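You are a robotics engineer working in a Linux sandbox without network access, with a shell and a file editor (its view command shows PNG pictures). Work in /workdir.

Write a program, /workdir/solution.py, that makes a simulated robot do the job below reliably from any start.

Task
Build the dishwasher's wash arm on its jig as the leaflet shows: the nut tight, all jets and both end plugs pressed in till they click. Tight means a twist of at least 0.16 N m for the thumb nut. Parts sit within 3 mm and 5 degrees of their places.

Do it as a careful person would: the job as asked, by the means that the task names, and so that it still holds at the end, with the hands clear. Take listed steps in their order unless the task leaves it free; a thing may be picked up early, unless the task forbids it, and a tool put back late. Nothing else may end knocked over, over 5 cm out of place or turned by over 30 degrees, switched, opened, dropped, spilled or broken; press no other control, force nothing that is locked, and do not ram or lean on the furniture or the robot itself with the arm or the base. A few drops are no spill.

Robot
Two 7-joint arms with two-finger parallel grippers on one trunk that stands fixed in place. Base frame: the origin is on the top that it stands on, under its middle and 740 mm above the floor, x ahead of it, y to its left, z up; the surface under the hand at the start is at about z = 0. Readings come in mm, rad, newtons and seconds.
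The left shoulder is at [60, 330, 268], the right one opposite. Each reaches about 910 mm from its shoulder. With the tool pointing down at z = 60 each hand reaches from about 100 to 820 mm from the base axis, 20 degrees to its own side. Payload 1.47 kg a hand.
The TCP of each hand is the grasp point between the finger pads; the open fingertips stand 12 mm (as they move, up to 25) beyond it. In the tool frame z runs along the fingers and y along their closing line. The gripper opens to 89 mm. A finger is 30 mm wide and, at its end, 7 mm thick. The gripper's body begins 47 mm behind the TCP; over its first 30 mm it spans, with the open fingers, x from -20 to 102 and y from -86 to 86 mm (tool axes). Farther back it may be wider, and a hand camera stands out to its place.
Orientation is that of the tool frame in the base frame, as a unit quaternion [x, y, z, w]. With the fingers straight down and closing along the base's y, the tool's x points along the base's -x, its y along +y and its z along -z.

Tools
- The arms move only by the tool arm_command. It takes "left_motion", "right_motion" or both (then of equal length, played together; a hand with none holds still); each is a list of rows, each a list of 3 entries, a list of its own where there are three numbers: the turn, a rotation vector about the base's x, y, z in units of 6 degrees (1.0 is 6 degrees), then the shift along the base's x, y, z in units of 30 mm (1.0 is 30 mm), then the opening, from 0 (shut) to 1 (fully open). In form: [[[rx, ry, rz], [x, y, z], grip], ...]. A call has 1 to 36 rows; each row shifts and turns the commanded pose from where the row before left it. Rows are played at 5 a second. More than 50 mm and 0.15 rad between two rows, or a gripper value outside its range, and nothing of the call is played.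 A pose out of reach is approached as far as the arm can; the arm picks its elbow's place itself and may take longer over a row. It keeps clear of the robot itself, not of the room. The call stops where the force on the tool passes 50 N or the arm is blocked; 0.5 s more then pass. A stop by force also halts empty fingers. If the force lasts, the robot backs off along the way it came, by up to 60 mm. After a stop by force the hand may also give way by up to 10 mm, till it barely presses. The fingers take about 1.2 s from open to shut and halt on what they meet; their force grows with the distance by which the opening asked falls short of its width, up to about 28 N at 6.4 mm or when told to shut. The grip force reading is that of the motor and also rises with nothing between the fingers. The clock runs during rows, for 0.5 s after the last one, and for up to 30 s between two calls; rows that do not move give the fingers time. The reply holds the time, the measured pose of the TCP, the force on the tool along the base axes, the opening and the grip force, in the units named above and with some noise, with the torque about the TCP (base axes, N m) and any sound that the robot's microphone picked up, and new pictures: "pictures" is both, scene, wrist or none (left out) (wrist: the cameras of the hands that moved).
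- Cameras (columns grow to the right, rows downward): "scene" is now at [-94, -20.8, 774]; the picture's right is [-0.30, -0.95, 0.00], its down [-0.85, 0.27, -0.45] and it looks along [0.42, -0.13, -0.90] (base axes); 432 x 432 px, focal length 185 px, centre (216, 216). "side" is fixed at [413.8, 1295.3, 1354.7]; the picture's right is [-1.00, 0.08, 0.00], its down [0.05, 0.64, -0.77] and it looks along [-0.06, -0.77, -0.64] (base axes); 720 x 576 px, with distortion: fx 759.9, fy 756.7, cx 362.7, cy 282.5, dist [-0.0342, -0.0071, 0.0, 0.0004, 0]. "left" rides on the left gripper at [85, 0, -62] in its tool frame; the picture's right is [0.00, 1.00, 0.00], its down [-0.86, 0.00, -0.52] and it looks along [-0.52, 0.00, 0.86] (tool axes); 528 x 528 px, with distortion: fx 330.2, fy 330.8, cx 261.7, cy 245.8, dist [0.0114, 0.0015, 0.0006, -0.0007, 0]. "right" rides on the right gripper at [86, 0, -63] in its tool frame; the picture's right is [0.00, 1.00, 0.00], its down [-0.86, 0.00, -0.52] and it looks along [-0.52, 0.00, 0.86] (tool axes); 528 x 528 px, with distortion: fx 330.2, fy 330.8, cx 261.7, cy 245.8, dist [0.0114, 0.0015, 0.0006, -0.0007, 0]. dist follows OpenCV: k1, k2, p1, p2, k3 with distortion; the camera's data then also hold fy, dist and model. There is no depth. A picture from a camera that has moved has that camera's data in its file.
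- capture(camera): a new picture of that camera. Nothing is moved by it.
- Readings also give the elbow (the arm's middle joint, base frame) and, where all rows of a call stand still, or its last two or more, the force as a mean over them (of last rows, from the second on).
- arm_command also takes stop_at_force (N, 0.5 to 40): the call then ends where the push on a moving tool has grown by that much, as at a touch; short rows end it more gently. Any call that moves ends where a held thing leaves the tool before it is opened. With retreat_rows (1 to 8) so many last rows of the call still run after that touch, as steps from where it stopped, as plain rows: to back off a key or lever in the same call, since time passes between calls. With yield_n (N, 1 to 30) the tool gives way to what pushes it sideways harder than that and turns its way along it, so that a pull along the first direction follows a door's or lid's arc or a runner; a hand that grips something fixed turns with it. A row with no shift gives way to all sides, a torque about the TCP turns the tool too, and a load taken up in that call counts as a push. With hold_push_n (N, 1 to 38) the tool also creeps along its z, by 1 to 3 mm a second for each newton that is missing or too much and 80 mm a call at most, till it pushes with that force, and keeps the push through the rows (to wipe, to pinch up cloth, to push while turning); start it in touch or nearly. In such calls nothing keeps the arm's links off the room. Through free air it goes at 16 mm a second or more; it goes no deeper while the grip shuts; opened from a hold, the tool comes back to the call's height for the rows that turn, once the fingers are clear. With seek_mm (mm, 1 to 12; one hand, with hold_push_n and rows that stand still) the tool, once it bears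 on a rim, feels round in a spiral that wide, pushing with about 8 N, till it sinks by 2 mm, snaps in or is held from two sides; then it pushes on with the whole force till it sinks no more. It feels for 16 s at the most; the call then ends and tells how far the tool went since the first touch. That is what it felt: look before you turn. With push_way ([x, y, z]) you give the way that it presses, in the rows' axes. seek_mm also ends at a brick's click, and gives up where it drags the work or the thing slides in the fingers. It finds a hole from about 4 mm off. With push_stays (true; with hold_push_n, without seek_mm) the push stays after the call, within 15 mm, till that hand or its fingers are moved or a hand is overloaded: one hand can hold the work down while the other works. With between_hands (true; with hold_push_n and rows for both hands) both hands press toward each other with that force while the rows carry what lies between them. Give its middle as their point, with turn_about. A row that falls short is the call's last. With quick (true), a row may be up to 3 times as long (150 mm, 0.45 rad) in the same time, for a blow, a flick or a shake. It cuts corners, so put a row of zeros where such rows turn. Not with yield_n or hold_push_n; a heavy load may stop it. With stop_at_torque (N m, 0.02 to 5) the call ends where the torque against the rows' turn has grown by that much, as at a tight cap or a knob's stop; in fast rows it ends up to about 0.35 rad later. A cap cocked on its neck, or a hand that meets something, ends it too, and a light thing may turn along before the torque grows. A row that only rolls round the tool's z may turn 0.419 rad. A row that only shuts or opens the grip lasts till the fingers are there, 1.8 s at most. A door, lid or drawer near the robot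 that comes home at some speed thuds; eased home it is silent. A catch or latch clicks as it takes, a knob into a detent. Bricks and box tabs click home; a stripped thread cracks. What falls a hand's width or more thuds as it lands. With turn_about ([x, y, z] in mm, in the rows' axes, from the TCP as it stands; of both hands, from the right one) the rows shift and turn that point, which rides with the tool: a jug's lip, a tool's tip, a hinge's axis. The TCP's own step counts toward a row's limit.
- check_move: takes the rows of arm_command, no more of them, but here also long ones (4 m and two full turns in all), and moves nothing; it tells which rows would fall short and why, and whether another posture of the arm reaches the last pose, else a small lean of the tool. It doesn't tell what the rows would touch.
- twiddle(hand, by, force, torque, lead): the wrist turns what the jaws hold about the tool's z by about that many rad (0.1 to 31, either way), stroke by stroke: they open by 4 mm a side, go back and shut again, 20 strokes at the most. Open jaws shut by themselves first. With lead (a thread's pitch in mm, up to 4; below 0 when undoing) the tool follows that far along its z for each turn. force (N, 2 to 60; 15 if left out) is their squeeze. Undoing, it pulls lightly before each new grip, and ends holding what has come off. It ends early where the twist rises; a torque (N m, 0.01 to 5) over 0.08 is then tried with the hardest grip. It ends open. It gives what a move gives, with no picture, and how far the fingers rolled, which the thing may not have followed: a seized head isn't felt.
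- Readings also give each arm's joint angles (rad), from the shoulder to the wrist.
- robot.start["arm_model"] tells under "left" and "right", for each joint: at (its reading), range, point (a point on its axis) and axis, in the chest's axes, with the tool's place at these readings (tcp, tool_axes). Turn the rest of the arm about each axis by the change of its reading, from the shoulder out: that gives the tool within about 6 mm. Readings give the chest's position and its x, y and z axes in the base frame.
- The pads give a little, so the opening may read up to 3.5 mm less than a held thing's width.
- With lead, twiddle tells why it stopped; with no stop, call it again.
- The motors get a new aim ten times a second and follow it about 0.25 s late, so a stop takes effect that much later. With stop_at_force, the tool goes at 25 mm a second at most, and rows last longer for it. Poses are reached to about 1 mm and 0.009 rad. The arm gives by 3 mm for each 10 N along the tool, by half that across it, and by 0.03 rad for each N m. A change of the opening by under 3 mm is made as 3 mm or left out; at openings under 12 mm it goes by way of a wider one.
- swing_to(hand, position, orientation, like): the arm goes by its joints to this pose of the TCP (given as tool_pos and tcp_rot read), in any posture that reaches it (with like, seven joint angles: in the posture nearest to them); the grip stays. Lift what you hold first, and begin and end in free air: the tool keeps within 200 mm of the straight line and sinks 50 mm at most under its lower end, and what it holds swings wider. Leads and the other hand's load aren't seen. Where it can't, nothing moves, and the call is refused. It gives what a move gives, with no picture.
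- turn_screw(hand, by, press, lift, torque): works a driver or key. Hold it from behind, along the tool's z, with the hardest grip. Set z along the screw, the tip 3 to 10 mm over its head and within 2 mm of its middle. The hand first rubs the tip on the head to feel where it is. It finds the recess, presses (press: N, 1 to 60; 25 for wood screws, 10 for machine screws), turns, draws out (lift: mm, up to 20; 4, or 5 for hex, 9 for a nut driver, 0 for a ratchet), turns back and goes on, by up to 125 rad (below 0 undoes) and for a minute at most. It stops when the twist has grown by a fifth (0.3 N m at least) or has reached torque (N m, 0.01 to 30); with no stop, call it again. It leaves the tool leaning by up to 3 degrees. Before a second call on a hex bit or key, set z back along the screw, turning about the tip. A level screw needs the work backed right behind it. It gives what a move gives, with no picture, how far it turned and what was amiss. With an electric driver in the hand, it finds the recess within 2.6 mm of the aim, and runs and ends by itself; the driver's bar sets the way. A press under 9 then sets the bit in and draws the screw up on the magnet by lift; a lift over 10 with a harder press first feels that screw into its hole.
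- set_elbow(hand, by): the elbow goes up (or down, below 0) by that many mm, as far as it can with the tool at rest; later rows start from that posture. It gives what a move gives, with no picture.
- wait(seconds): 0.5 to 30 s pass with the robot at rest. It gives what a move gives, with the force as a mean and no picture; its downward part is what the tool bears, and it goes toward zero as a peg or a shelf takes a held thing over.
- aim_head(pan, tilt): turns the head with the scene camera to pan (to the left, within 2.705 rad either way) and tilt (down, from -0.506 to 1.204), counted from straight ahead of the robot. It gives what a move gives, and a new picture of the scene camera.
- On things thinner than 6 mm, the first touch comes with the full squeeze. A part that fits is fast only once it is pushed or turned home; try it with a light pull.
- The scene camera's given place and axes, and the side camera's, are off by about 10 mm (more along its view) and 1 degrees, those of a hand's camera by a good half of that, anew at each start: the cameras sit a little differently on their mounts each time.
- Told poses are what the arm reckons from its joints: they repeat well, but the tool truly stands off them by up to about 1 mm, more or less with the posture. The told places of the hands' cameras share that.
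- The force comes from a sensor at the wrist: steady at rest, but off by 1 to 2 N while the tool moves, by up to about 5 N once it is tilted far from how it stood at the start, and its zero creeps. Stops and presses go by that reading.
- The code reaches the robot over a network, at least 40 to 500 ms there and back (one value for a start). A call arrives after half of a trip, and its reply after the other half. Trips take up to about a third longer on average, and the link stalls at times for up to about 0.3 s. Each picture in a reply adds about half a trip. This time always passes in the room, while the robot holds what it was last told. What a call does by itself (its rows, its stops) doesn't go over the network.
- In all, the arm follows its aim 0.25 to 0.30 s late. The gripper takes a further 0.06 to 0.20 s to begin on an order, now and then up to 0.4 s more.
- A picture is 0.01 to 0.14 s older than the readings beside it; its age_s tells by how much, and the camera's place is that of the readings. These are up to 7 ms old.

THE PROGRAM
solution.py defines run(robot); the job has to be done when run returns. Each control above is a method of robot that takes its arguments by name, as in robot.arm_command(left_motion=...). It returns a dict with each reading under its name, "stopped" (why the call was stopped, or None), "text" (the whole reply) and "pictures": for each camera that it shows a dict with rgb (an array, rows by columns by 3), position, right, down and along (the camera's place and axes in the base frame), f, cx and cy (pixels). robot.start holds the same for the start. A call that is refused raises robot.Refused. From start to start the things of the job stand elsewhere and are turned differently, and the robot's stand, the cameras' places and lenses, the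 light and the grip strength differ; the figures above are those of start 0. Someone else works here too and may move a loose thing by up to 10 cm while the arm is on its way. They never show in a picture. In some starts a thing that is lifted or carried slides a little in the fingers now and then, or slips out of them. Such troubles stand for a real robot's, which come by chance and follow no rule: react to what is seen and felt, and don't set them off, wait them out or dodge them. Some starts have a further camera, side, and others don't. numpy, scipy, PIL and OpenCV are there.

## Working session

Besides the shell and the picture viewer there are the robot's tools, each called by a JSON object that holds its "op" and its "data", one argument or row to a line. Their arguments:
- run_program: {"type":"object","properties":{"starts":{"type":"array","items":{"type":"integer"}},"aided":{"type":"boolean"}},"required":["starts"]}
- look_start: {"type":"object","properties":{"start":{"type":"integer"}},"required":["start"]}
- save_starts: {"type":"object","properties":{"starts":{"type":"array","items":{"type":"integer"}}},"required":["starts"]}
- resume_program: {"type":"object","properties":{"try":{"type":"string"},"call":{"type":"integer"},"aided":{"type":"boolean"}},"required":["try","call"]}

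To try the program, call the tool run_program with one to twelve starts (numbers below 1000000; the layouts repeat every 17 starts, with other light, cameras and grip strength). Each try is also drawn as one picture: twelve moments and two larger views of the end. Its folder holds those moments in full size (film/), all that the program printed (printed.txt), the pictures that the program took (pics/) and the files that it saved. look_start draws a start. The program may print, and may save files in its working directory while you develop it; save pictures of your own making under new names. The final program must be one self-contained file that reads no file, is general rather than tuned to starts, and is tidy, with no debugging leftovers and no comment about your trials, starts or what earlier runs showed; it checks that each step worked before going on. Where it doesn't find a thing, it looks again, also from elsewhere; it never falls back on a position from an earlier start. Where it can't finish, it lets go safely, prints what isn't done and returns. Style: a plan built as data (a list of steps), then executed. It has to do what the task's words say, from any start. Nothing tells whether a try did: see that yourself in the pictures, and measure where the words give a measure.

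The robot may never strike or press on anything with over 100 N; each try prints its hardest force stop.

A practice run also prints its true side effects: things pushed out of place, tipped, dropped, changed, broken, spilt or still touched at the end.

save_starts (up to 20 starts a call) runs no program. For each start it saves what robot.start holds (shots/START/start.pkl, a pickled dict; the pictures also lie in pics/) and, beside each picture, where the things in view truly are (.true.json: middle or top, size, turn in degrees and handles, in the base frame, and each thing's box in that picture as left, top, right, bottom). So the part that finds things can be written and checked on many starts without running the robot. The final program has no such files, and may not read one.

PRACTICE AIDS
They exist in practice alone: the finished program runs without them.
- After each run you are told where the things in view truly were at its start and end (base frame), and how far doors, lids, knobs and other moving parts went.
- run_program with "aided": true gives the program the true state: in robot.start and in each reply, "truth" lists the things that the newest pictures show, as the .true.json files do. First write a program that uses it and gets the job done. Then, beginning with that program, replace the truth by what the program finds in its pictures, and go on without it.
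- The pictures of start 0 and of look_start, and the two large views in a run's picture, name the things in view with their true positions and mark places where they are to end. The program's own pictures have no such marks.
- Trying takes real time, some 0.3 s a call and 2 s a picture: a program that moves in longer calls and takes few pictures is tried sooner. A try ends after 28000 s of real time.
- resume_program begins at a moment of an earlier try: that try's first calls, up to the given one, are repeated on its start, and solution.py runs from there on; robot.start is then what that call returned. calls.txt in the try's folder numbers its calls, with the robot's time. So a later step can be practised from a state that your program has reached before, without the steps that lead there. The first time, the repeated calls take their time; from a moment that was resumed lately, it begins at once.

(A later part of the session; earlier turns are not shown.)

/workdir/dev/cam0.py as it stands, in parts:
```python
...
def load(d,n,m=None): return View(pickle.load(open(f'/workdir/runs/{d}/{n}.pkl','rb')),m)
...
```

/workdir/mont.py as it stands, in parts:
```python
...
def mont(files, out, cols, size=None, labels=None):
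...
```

```bash
cd /workdir && ls && cat dev/base1.py && cat dev/cam0.py && cat dev/e6.py
```

```text
dev
mont.py
pics
pv.py
runs
shots
solution.py
start0
summ.py
v
import numpy as np, cv2, pickle, json
from scipy.spatial.transform import Rotation as Rot
np.set_printoptions(precision=2,suppress=True,linewidth=170)
def attitude(yaw,pitch=0):
    return Rot.from_euler('z',yaw,degrees=True)*Rot.from_euler('y',-pitch,degrees=True)*Rot.from_quat([0,1,0,0])
class Hand:
    def __init__(s,robot,side,shared):
        s.robot=robot; s.side=side; s.sh=shared; s.grip=1.0
        s.aim=s.pos; s.rot=Rot.from_quat(s.get('tcp_rot')); s.pitch=0
        s.shoulder=np.array([60,330 if side=='left' else -330])
        x=s.rot.apply([-1,0,0]); y=np.degrees(np.arctan2(x[1],x[0]))
        j7=np.degrees(s.get('joint angles')[6]); est=s.bearing(s.aim)+180+(j7 if side=='left' else -j7)
        s.yaw=y+360*round((est-y)/360)
    def get(s,k): return s.sh['r'][s.side+'_'+k]
    @property
    def pos(s): return np.array(s.get('tool_pos'),float)
    def bearing(s,p): d=np.array(p[:2])-s.shoulder; return np.degrees(np.arctan2(d[1],d[0]))
    def note(s,tag,r):
        s.sh['r']=r
        extra=[l for l in r['text'].split('\n') if not l.startswith(('time_s','left','right','chest','head'))]
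        print(f"{r['time_s']:.1f} {s.side[0]} {tag} aim{s.aim} err{s.pos-s.aim} F{s.get('contact_force')} T{s.get('wrist_torque')} w{s.get('gripper_width')} g{s.get('grip_force')}",*extra)
        return r
    def sync(s): s.aim=s.pos
    def play(s,rows,tag='',**k):
        for i in range(0,len(rows),36):
            r=s.note(tag,s.robot.arm_command(**{s.side+'_motion':rows[i:i+36]},**k))
            if r['stopped']: s.sync(); break
        return r
    def go(s,p,yaw=None,pitch=0,step=45,settle=1,tag='',**k):
        p=np.array(p,float)
        yaw=s.yaw if yaw is None else s.bearing(p)+(yaw-s.bearing(p))%360
        n=max(1,int(np.ceil(max(np.linalg.norm(p-s.aim)/step,np.hypot(yaw-s.yaw,pitch-s.pitch)/8))))
        rows=[]
        for i in range(1,n+1):
            R=attitude(s.yaw+(yaw-s.yaw)*i/n,s.pitch+(pitch-s.pitch)*i/n)
            rows.append([list(np.degrees((R*s.rot.inv()).as_rotvec())/6),list((p-s.aim)/30/n),s.grip]); s.rot=R
        s.aim=p; s.yaw=yaw; s.pitch=pitch
        return s.play(rows+s.still(settle),tag,**k)
    def still(s,n): return [[[0,0,0],[0,0,0],s.grip]]*n
    def jaws(s,w,tag='jaws'):
        s.grip=float(np.clip(w/88.8,0,1)); return s.play(s.still(3),tag)
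    def shot(s,name):
        r=s.robot.capture(camera=s.side); rec=dict(r['pictures'][s.side]); rec.update(tool_pos=s.get('tool_pos'),tcp_rot=s.get('tcp_rot'),truth=r.get('truth'),width=s.get('gripper_width'))
        pickle.dump(rec,open(name+'.pkl','wb')); return r
import numpy as np, cv2, pickle
from scipy.spatial.transform import Rotation as Rot
from scipy.ndimage import map_coordinates, gaussian_filter
from scipy.optimize import least_squares
class View:
    def __init__(s,pic,mount=None):
        s.rgb=pic['rgb']; s.gray=s.rgb.astype(np.float32).mean(2)
        U,_,Vt=np.linalg.svd(np.array([pic['right'],pic['down'],pic['along']],float).T)
        s.R0=U@Vt; s.p0=np.array(pic['position'],float)
        s.f=np.array([pic['f'],pic.get('fy',pic['f'])]); s.c=np.array([pic['cx'],pic['cy']]); s.d=np.array(pic.get('dist',np.zeros(5)),float)
        s.set(np.zeros(6) if mount is None else mount)
    def set(s,m):
        s.p=s.p0+s.R0@m[:3]; s.R=s.R0@Rot.from_rotvec(np.radians(m[3:6])).as_matrix()
    def proj(s,P):
        q=(np.asarray(P,float)-s.p)@s.R; x=q[...,0]/q[...,2]; y=q[...,1]/q[...,2]
        k1,k2,p1,p2,k3=s.d; r=x*x+y*y; g=1+r*(k1+r*(k2+r*k3))
        return np.stack([x*g+2*p1*x*y+p2*(r+2*x*x),y*g+p1*(r+2*y*y)+2*p2*x*y],-1)*s.f+s.c-0.5
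    def ray(s,uv):
        t=(np.asarray(uv,float)+0.5-s.c)/s.f; x,y=t[...,0].copy(),t[...,1].copy(); k1,k2,p1,p2,k3=s.d
        for _ in range(5):
            r=x*x+y*y; g=1+r*(k1+r*(k2+r*k3))
            x,y=(t[...,0]-2*p1*x*y-p2*(r+2*x*x))/g,(t[...,1]-p1*(r+2*y*y)-2*p2*x*y)/g
        return np.stack([x,y,np.ones_like(x)],-1)@s.R.T
    def onz(s,uv,z):
        d=s.ray(uv); return s.p+d*((z-s.p[2])/d[...,2])[...,None]
    def ortho(s,o,ax,ay,w,h,res):
        u,v=np.meshgrid((np.arange(int(w*res))+.5)/res-w/2,(np.arange(int(h*res))+.5)/res-h/2)
        P=np.array(o)+u[...,None]*np.array(ax)+v[...,None]*np.array(ay)
        uv=s.proj(P).astype(np.float32)
        return cv2.remap(s.rgb,uv[...,0],uv[...,1],cv2.INTER_CUBIC)
def load(d,n,m=None): return View(pickle.load(open(f'/workdir/runs/{d}/{n}.pkl','rb')),m)
def edge(img,uv,n,rng,pol):
    t=np.arange(-rng-1,rng+1.01,0.25)
    P=uv[:,None]+t[None,:,None]*n[:,None]
    a=map_coordinates(img,[P[...,1],P[...,0]],order=3,mode='nearest')
    g=(a[:,8:]-a[:,:-8]); g=np.abs(g) if pol==0 else g*pol; t=t[4:-4]
    i=np.clip(g.argmax(1),1,len(t)-2); k=np.arange(len(uv))
    l,m,r=g[k,i-1],g[k,i],g[k,i+1]
    off=np.clip(0.5*(l-r)/np.minimum(l-2*m+r,-1e-6),-1,1)
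    return t[i]+off*0.25,m
def circle_fit(v,c,r,pol,rngs=(6,3,2)):
    c=np.array(c,float); a=np.linspace(0,2*np.pi,40,endpoint=False); e=np.stack([np.cos(a),np.sin(a),0*a],1)
    for rng in rngs:
        uv=v.proj(c+r*e); t=v.proj(c+r*np.roll(e,-1,0))-v.proj(c+r*np.roll(e,1,0)); n=np.stack([t[:,1],-t[:,0]],1); n/=np.linalg.norm(n,axis=1)[:,None]
        n*=np.sign(((uv-v.proj(c))*n).sum(1))[:,None]
        if uv.min()<4 or uv.max()>523: return None
        o,m=edge(v.gray,uv,n,rng,pol); tg=uv+o[:,None]*n
        f=lambda x:((v.proj(c+[x[0],x[1],0]+x[2]*e)-tg)*n).sum(1)
        s=least_squares(f,[0,0,r],loss='cauchy',f_scale=0.3); c[:2]+=s.x[:2]; r=s.x[2]
    return c,r,np.median(np.abs(s.fun)),np.median(m)
def run(robot):
    sh={'r':robot.start}; L=Hand(robot,'left',sh); R=Hand(robot,'right',sh)
    R.go([*R.aim[:2],300]) if R.aim[2]<300 else None
    R.go([330,-500,280],90)
    L.go([*L.aim[:2],max(300,L.aim[2])])
    for i,(p,yaw,pitch) in enumerate([([410,100,300],0,-15),([220,20,300],0,-20),([250,-190,280],0,-20),([350,-200,290],0,0)]):
        L.go(p,yaw,pitch,settle=2); r=L.shot(f's{i}'); print(L.get('joint angles'))
    a=[t for t in r['truth']+robot.start['truth'] if t['name']=='wash arm'][0]['centre']
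    tgt=np.array([a[0]+50,a[1]+20,24])
    for i,(d,yaw,pitch) in enumerate([(250,45,5),(260,110,-28),(240,180,-10),(250,250,0)]):
        p=tgt-attitude(yaw,pitch).apply(np.array([85,0,-62.])+np.array([-0.517,0,0.856])*d)
        L.go(p,yaw,pitch,settle=2); L.shot(f'c{i}'); print(L.get('joint angles'))
    R.go([330,-500,200],90,-15,settle=2); R.shot('tray')
```

```bash
cd /workdir && cat dev/ba1.py && cat pv.py && cat mont.py && cat dev/e5.py && ls runs runs/008_start1
```

```text
from cam0 import *
np.set_printoptions(precision=2,suppress=True,linewidth=150)
def holes(v):
    out={}
    g=cv2.GaussianBlur(v.gray,(0,0),1); cl=cv2.morphologyEx(g,cv2.MORPH_CLOSE,np.ones((41,41),np.uint8))
    m=((g<0.5*cl)).astype(np.uint8); n,lab,st,cen=cv2.connectedComponentsWithStats(m)
    P=v.onz(cen[1:],24)
    for k,s in enumerate([-150,-108,-75,-42,0,42,75,108,150]):
        c=np.array([241,-221,24])+s*np.array([np.cos(np.radians(92)),np.sin(np.radians(92)),0])
        d=np.linalg.norm(P-c,axis=1); i=d.argmin()
        if d[i]>16 or st[i+1,4]>2500: continue
        r=circle_fit(v,P[i],6.5 if k in(0,4,8) else 4.7,1,(3,2))
        if r is not None and r[2]<0.25: out[k]=(v.proj(r[0]),r[1])
    return out
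for names,tag in [([('004_start0',f'c{i}') for i in (0,1,2,3,4,5,8)]+[('004_start0','spin_side')]+[('003_start0',n) for n in('arm1','arm2','cradle2')],'right'),([('003_start0',n) for n in('jig','spindle','cradle','armend')],'left')]:
    V=[load(*n) for n in names]; H=[holes(v) for v in V]
    def res(x):
        m=x[:6]; c=x[6:9]; a=np.radians(x[9]); s=np.array([-x[13],-x[12],-x[11],-x[10],0,*x[10:14]]); r=[]
        for v,h in zip(V,H):
            v.set(m)
            for k,(uv,_) in h.items(): r.append(v.proj(c+s[k]*np.array([np.cos(a),np.sin(a),0]))-uv)
        return np.concatenate(r)
    s=least_squares(res,[0]*6+[241,-221,24,92,42,75,108,150],loss='soft_l1',f_scale=0.5)
    print(tag,s.x); print(' sd',np.sqrt(np.diag(np.linalg.inv(s.jac.T@s.jac)))*0.5)
    r=res(s.x).reshape(-1,2); i=0
    for n,v,h in zip(names,V,H):
        rr=r[i:i+len(h)]; i+=len(h); print(n[1],len(h),rr.mean(0),rr.std(0),'radii',np.array([circle_fit(v,v.onz(uv,s.x[8]),r_,1,(2,2))[1] for uv,r_ in h.values()]))
    np.save(f'mount_{tag}.npy',s.x[:6])
import sys,pickle,cv2,numpy as np
from mont import mont
d=sys.argv[1]; cols=int(sys.argv[2]); size=int(sys.argv[3]); names=sys.argv[4:]
ims=[cv2.rotate(pickle.load(open(f'{d}/{n}.pkl','rb'))['rgb'][:,:,::-1].copy(),cv2.ROTATE_180) for n in names]
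mont(ims,'v/a.png',cols,size,names)
import sys, cv2, numpy as np
def mont(files, out, cols, size=None, labels=None):
    ims=[cv2.imread(f) if isinstance(f,str) else f for f in files]
    if size: ims=[cv2.resize(i,(size,int(size*i.shape[0]/i.shape[1])),interpolation=cv2.INTER_AREA if size<i.shape[1] else cv2.INTER_CUBIC) for i in ims]
    h=max(i.shape[0] for i in ims); w=max(i.shape[1] for i in ims)
    rows=(len(ims)+cols-1)//cols
    M=np.zeros((rows*h,cols*w,3),np.uint8)
    for k,i in enumerate(ims):
        r,c=divmod(k,cols); M[r*h:r*h+i.shape[0],c*w:c*w+i.shape[1]]=i
        if labels: cv2.putText(M,str(labels[k]),(c*w+4,r*h+16),0,0.55,(0,255,255),2)
    cv2.imwrite(out,M)
if __name__=='__main__':
    import os
    mont(sys.argv[4:],sys.argv[1],int(sys.argv[2]),int(sys.argv[3]),[os.path.basename(f)[:-4] for f in sys.argv[4:]])
def run(robot):
    sh={'r':robot.start}; L=Hand(robot,'left',sh); R=Hand(robot,'right',sh)
    L.grip=0
    L.play(L.still(5),'seek',hold_push_n=35,seek_mm=3,push_way=[0,-1,0])
    for i in range(3): L.play(L.still(8),'push',hold_push_n=36,push_way=[0,-1,0],yield_n=2)
    L.sync()
    L.go(L.aim+[0,-8,0],step=1,stop_at_force=40,tag='rows')
    L.jaws(34); L.go([*L.aim[:2],130]); L.shot('plug_done')
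runs:
002_start5
003_start0
004_start0
005_start0
006_start0
007_start0
008_start1
008_start12
008_start13
008_start15
008_start3
008_start6
008_start8
008_start9

runs/008_start1:
c0.pkl
c1.pkl
c2.pkl
c3.pkl
calls.txt
film
film.png
pics
printed.txt
s0.pkl
s1.pkl
s2.pkl
s3.pkl
solution.py
tray.pkl
```

```bash
cd /workdir && cat > pv2.py <<'E'
import sys,pickle,cv2,numpy as np
from mont import mont
cols=int(sys.argv[1]); size=int(sys.argv[2]); names=sys.argv[3:]
ims=[cv2.rotate(pickle.load(open(f'runs/{n}.pkl','rb'))['rgb'][:,:,::-1].copy(),cv2.ROTATE_180) for n in names]
mont(ims,'v/a.png',cols,size,names)
E
python3 pv2.py 4 440 008_start{1,3,6}/s{0,1,2,3}
```

```text
(no output)
```

View /workdir/v/a.png

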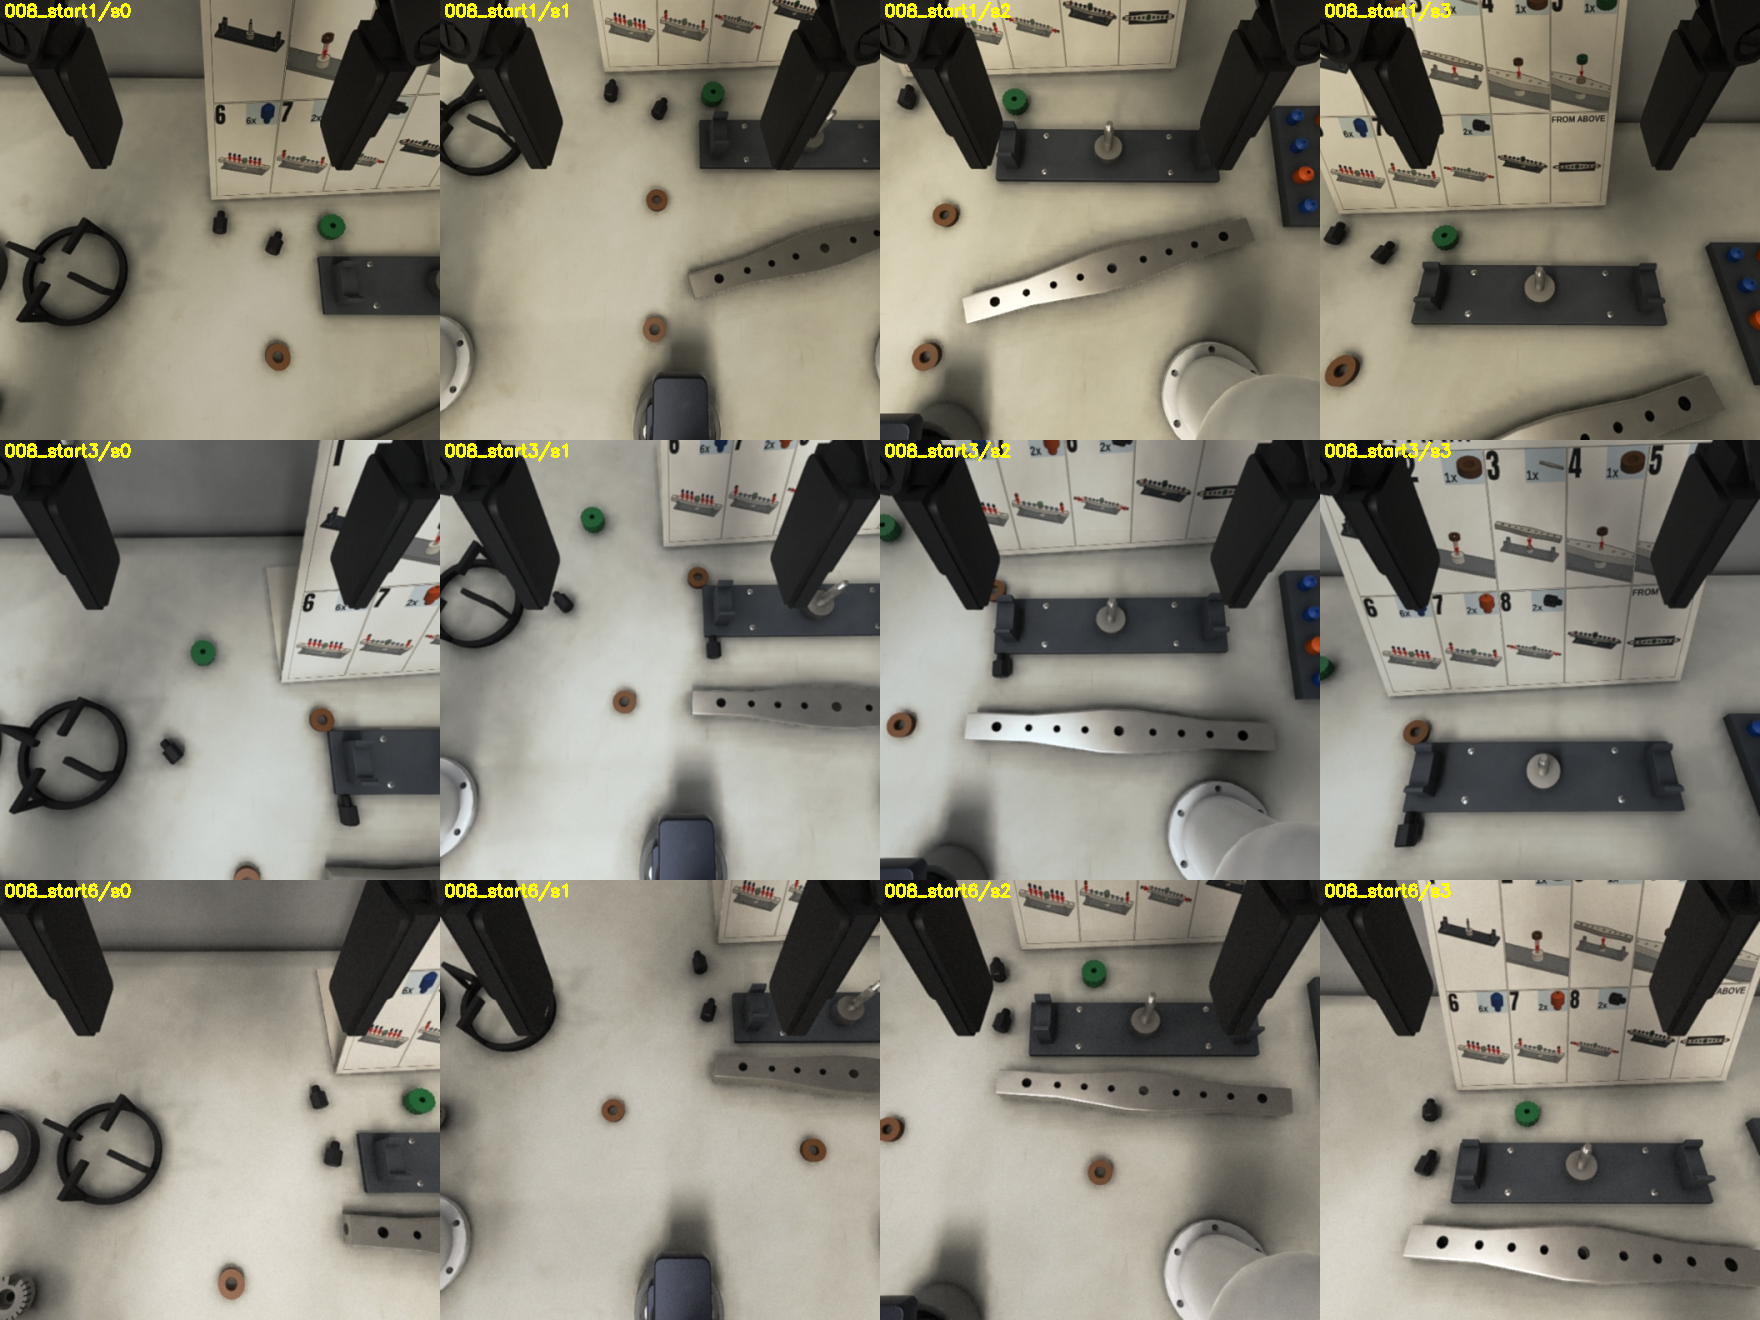

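```bash
cd /workdir && python3 pv2.py 5 360 008_start{8,9,12,15}/{c0,c1,c2,c3,tray}; cp v/a.png v/b.png; python3 pv2.py 4 400 008_start{8,9,12,13,15}/s{0,1,2,3}
```

```text
(no output)
```

View /workdir/v/b.png

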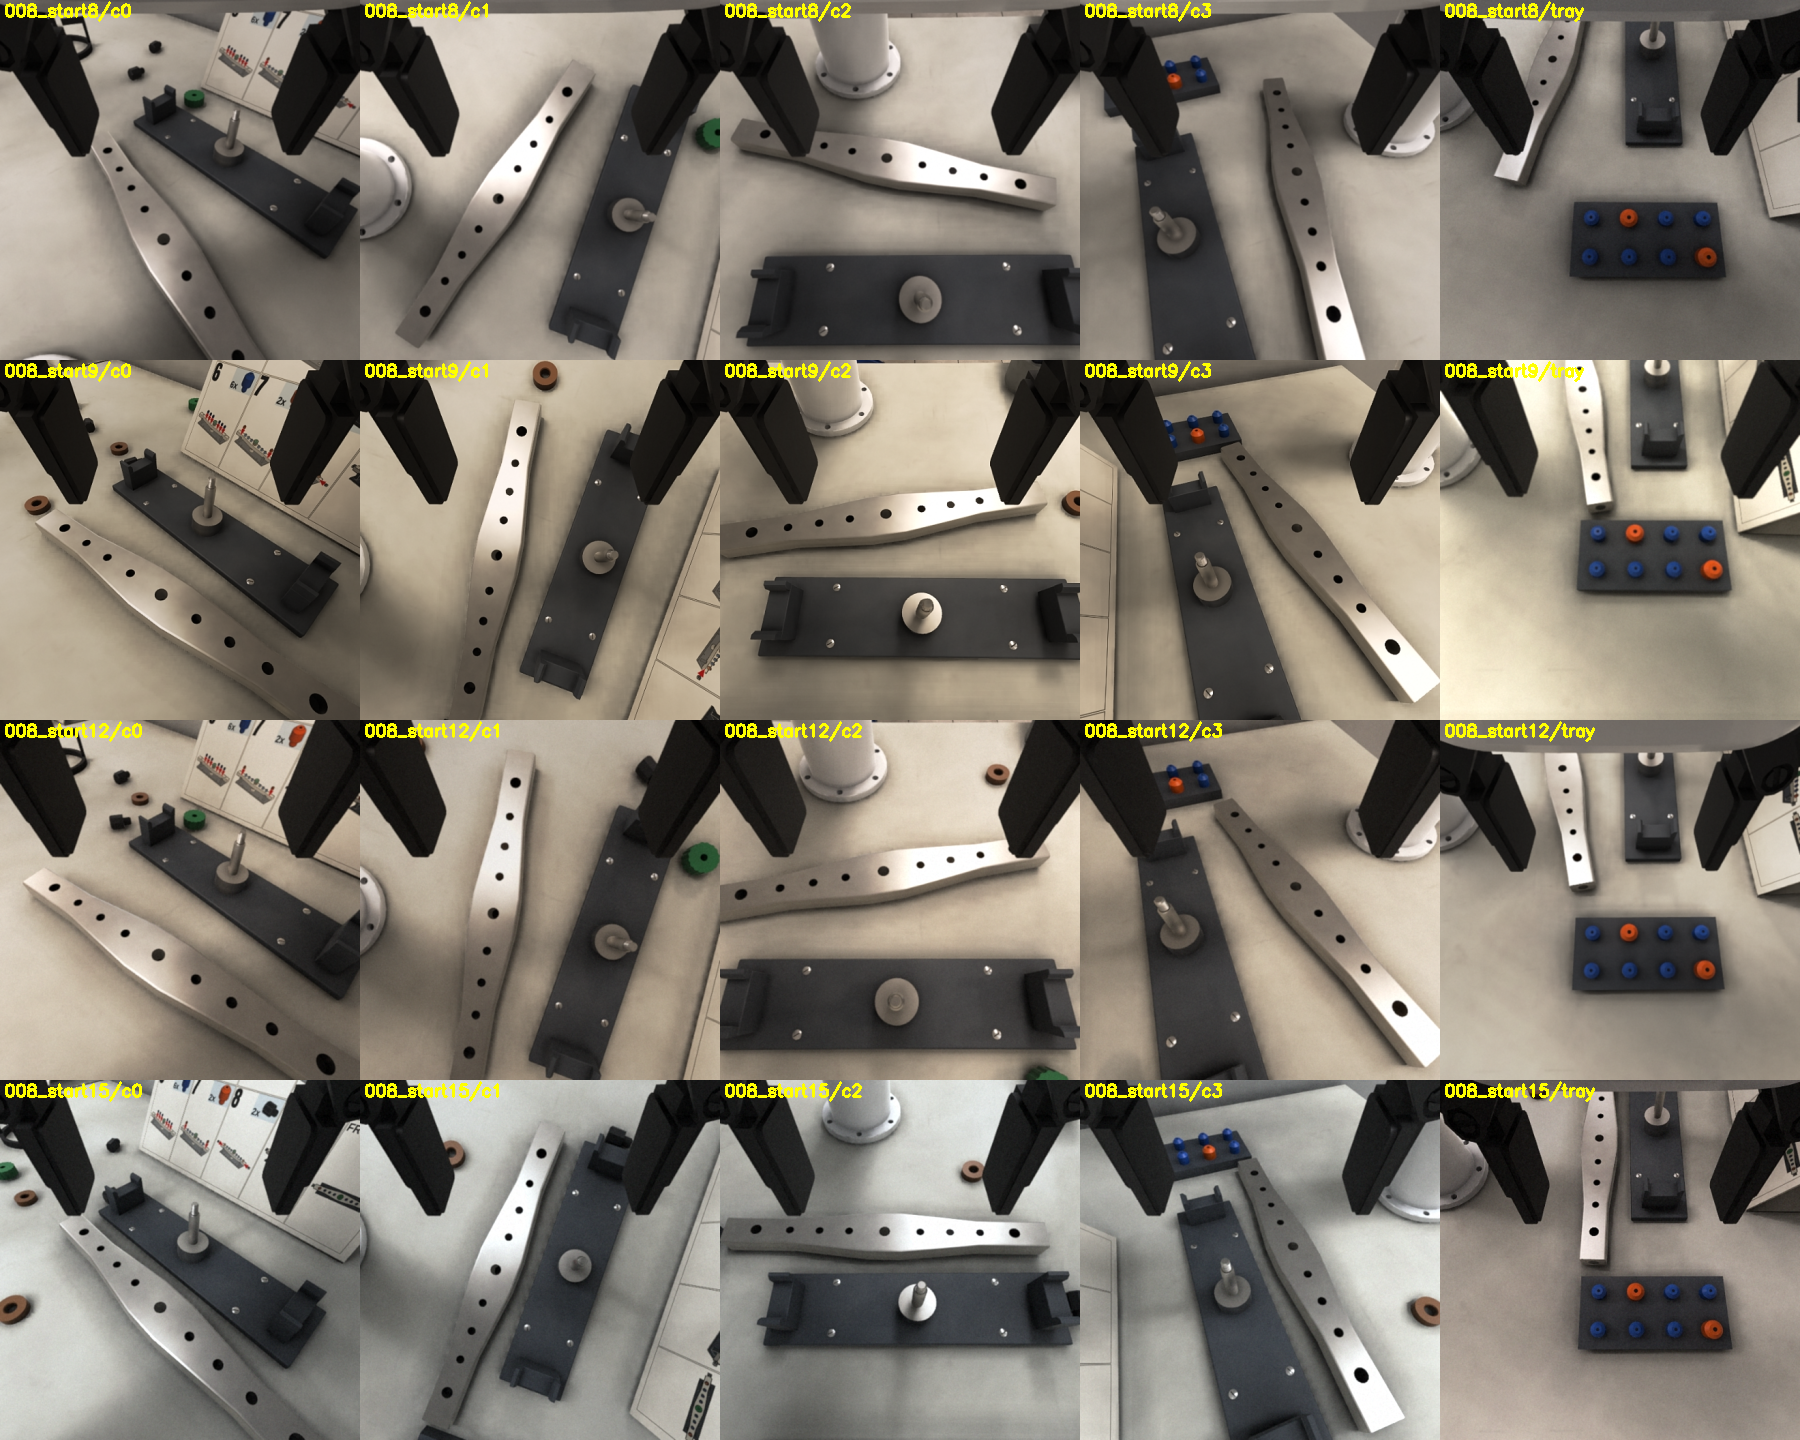

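View /workdir/v/a.png

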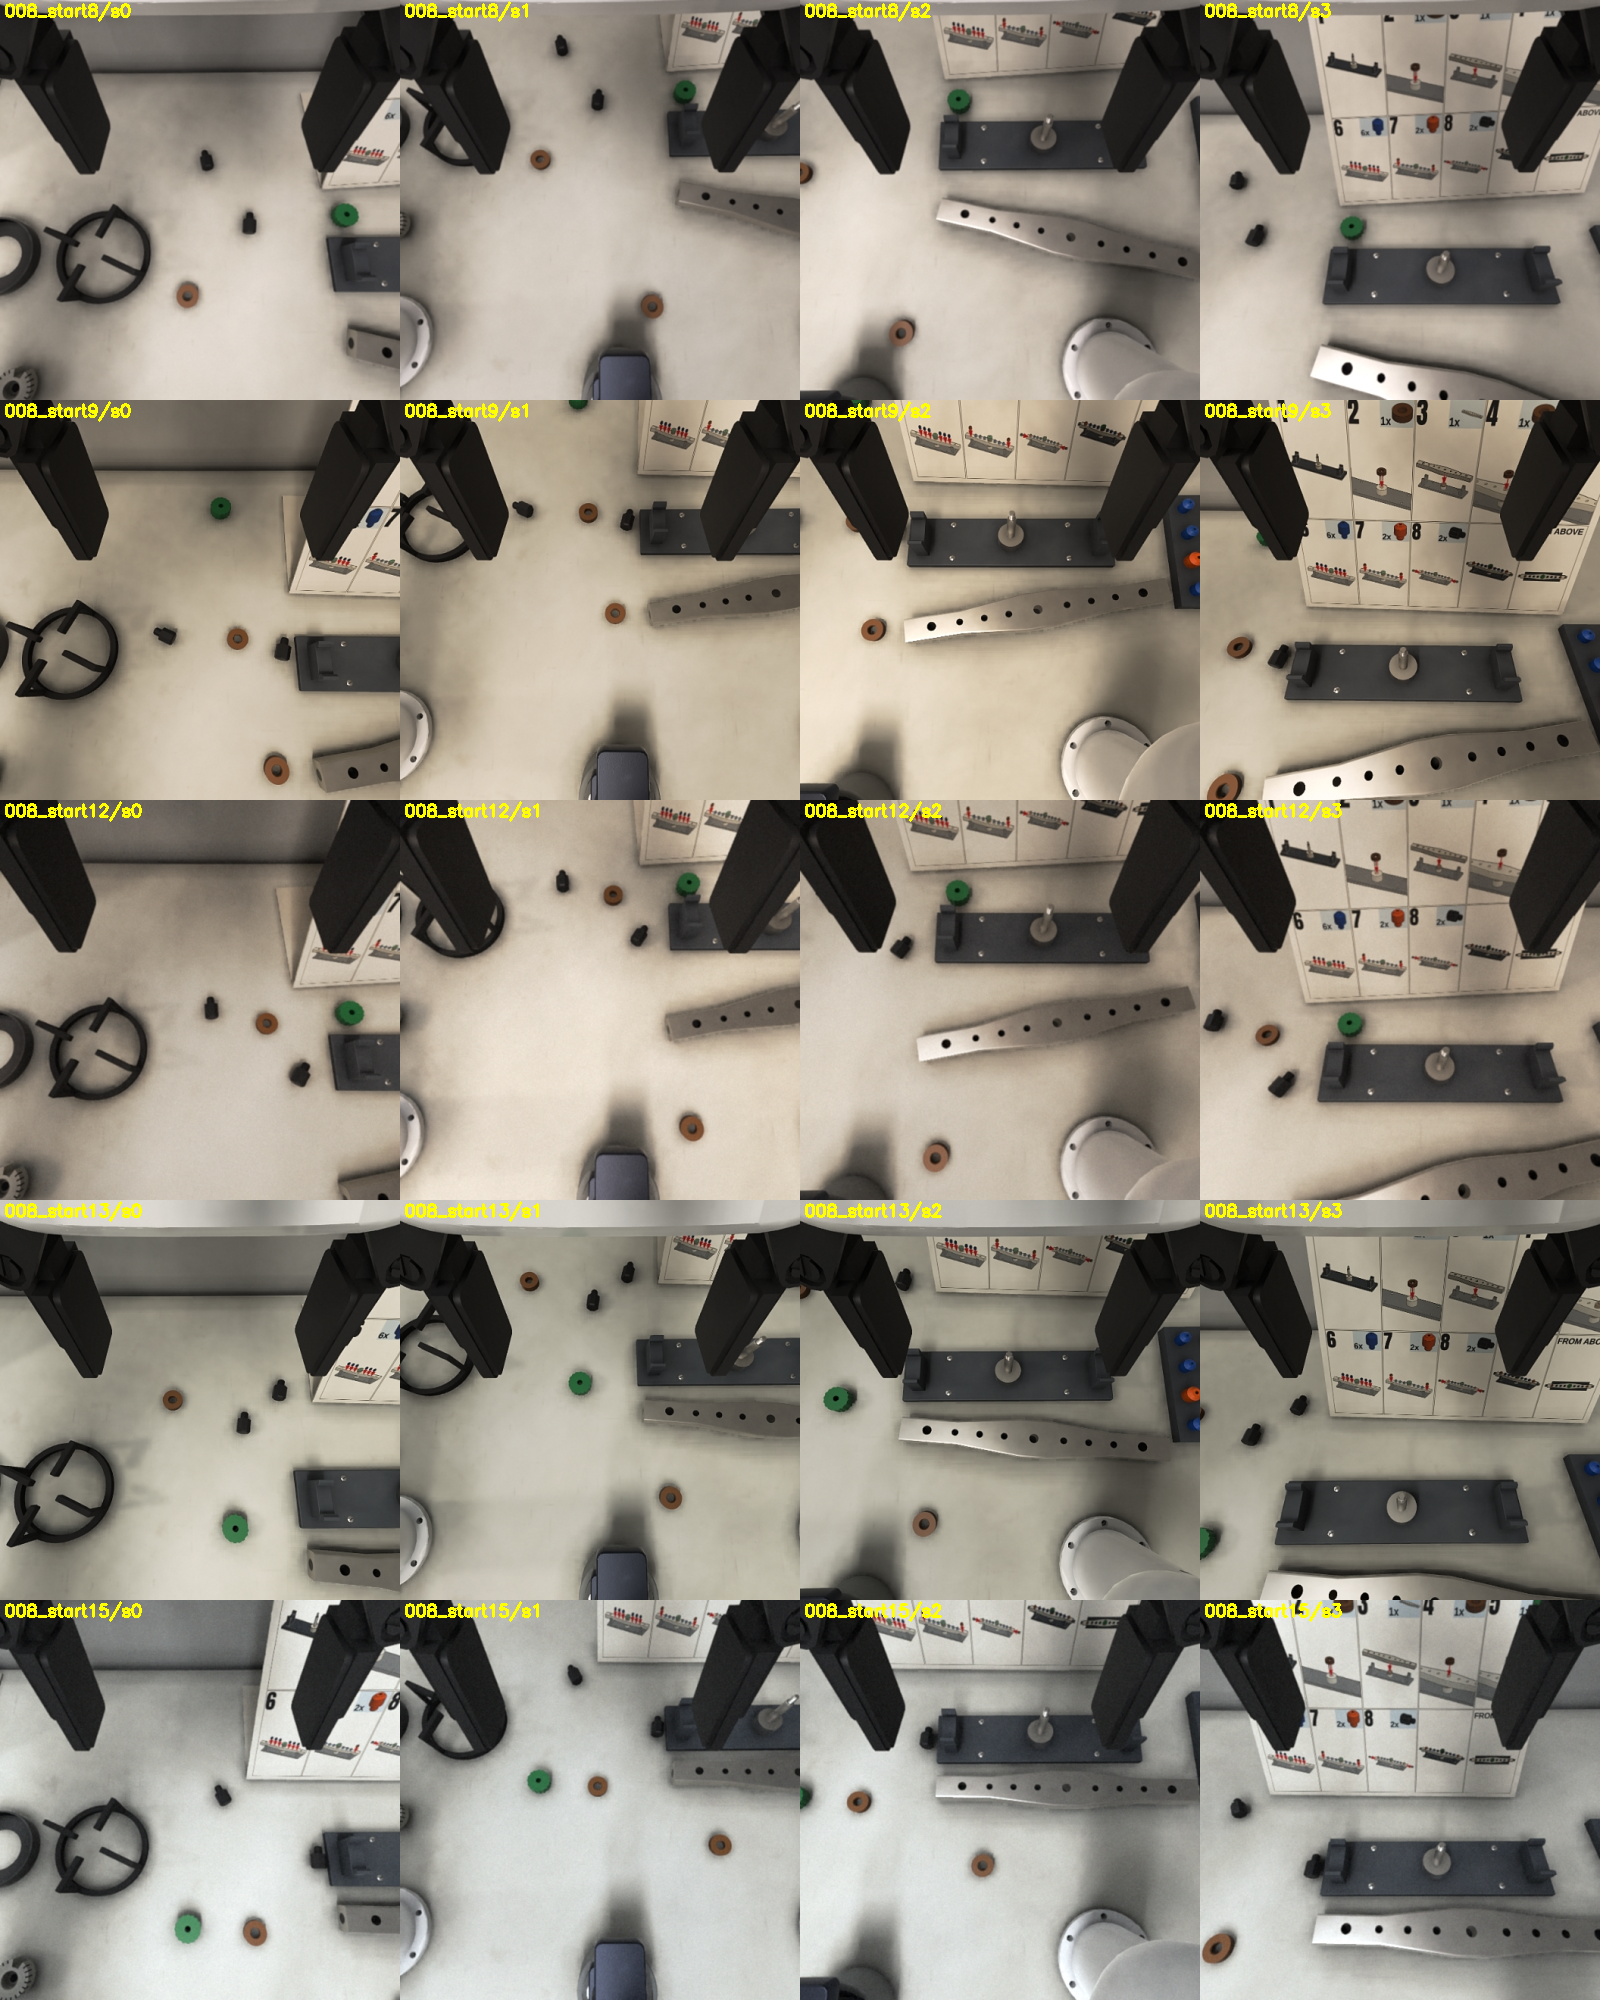

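```bash
cd /workdir && cat summ.py | head -30; python3 - <<'E'
import json,glob
d=json.load(open('shots/15/pics/000_scene.true.json')) if glob.glob('shots/15/pics/000_scene.true.json') else None
print(glob.glob('shots/15/*'),glob.glob('shots/15/pics/*'))
print(json.dumps(d)[:1500])
E
```

```text
import pickle, json, glob
for s in range(17):
    d=pickle.load(open(f'shots/{s}/start.pkl','rb'))
    print('=====',s, 'L',d['left_tool_pos'],d['left_tcp_rot'],'R',d['right_tool_pos'],d['right_tcp_rot'], list(d['pictures']), d['head pan, tilt'], d['chest position'])
    th={}
    for f in glob.glob(f'shots/{s}/pics/*.true.json'):
        for t in json.load(open(f))['things']:
            th[(t['name'],tuple(t['centre']))]=t
    for k,t in sorted(th.items()):
        print('  ',t['name'],t['centre'],t['size'],t['yaw'],t['tilt'], {a:b for a,b in t.items() if a not in('name','centre','size','yaw','tilt','box','foot_top_z')})
['shots/15/start.pkl', 'shots/15/pics'] ['shots/15/pics/000_scene.png', 'shots/15/pics/000_left.json', 'shots/15/pics/000_left.png', 'shots/15/pics/000_side.true.json', 'shots/15/pics/000_scene.json', 'shots/15/pics/000_scene.true.json', 'shots/15/pics/000_right.true.json', 'shots/15/pics/000_right.png', 'shots/15/pics/000_left.true.json', 'shots/15/pics/000_side.json', 'shots/15/pics/000_right.json', 'shots/15/pics/000_side.png']
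{"time_s": 0.0, "things": [{"name": "wash arm", "centre": [293.0, -286.0, 12.0], "size": [380.0, 54.0, 24.0], "yaw": -91.0, "tilt": 0, "foot_top_z": [0.0, 24.0], "box": [193, 210, 246, 238]}, {"name": "bearing ring", "centre": [278.0, 25.0, 5.0], "size": [32.0, 30.0, 9.0], "yaw": 158.0, "tilt": 0, "foot_top_z": [0.0, 9.0], "box": [166, 245, 174, 253]}, {"name": "bearing ring", "centre": [183.0, -164.0, 5.0], "size": [32.0, 30.0, 9.0], "yaw": 33.0, "tilt": 0, "foot_top_z": [0.0, 9.0], "box": [216, 247, 224, 255]}, {"name": "blue jet", "centre": [299.0, -518.0, 19.0], "size": [17.0, 17.0, 26.0], "yaw": -90.0, "tilt": 0, "foot_top_z": [6.0, 32.0]}, {"name": "blue jet", "centre": [343.0, -562.0, 19.0], "size": [17.0, 17.0, 26.0], "yaw": -90.0, "tilt": 0, "foot_top_z": [6.0, 32.0]}, {"name": "blue jet", "centre": [387.0, -518.0, 19.0], "size": [17.0, 17.0, 26.0], "yaw": -90.0, "tilt": 0, "foot_top_z": [6.0, 32.0]}, {"name": "blue jet", "centre": [387.0, -562.0, 19.0], "size": [17.0, 17.0, 26.0], "yaw": -90.0, "tilt": 0, "foot_top_z": [6.0, 32.0]}, {"name": "blue jet", "centre": [431.0, -518.0, 19.0], "size": [17.0, 17.0, 26.0], "yaw": -90.0, "tilt": 0, "foot_top_z": [6.0, 32.0]}, {"name": "blue jet", "centre": [299.0, -562.0, 19.0], "size": [17.0, 17.0, 26.0], "yaw": -90.0, "tilt": 0, "foot_top_z": [6.0, 32.0]}, {"name": "orange jet", "centre": [343.0, -518.0, 19.0], "size": [21.0, 21.0, 26.0], "yaw": -90.0, "tilt": 0, "foot_top_z": [6.0, 32.0]}, {"name": "orange jet", "centre": [
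```

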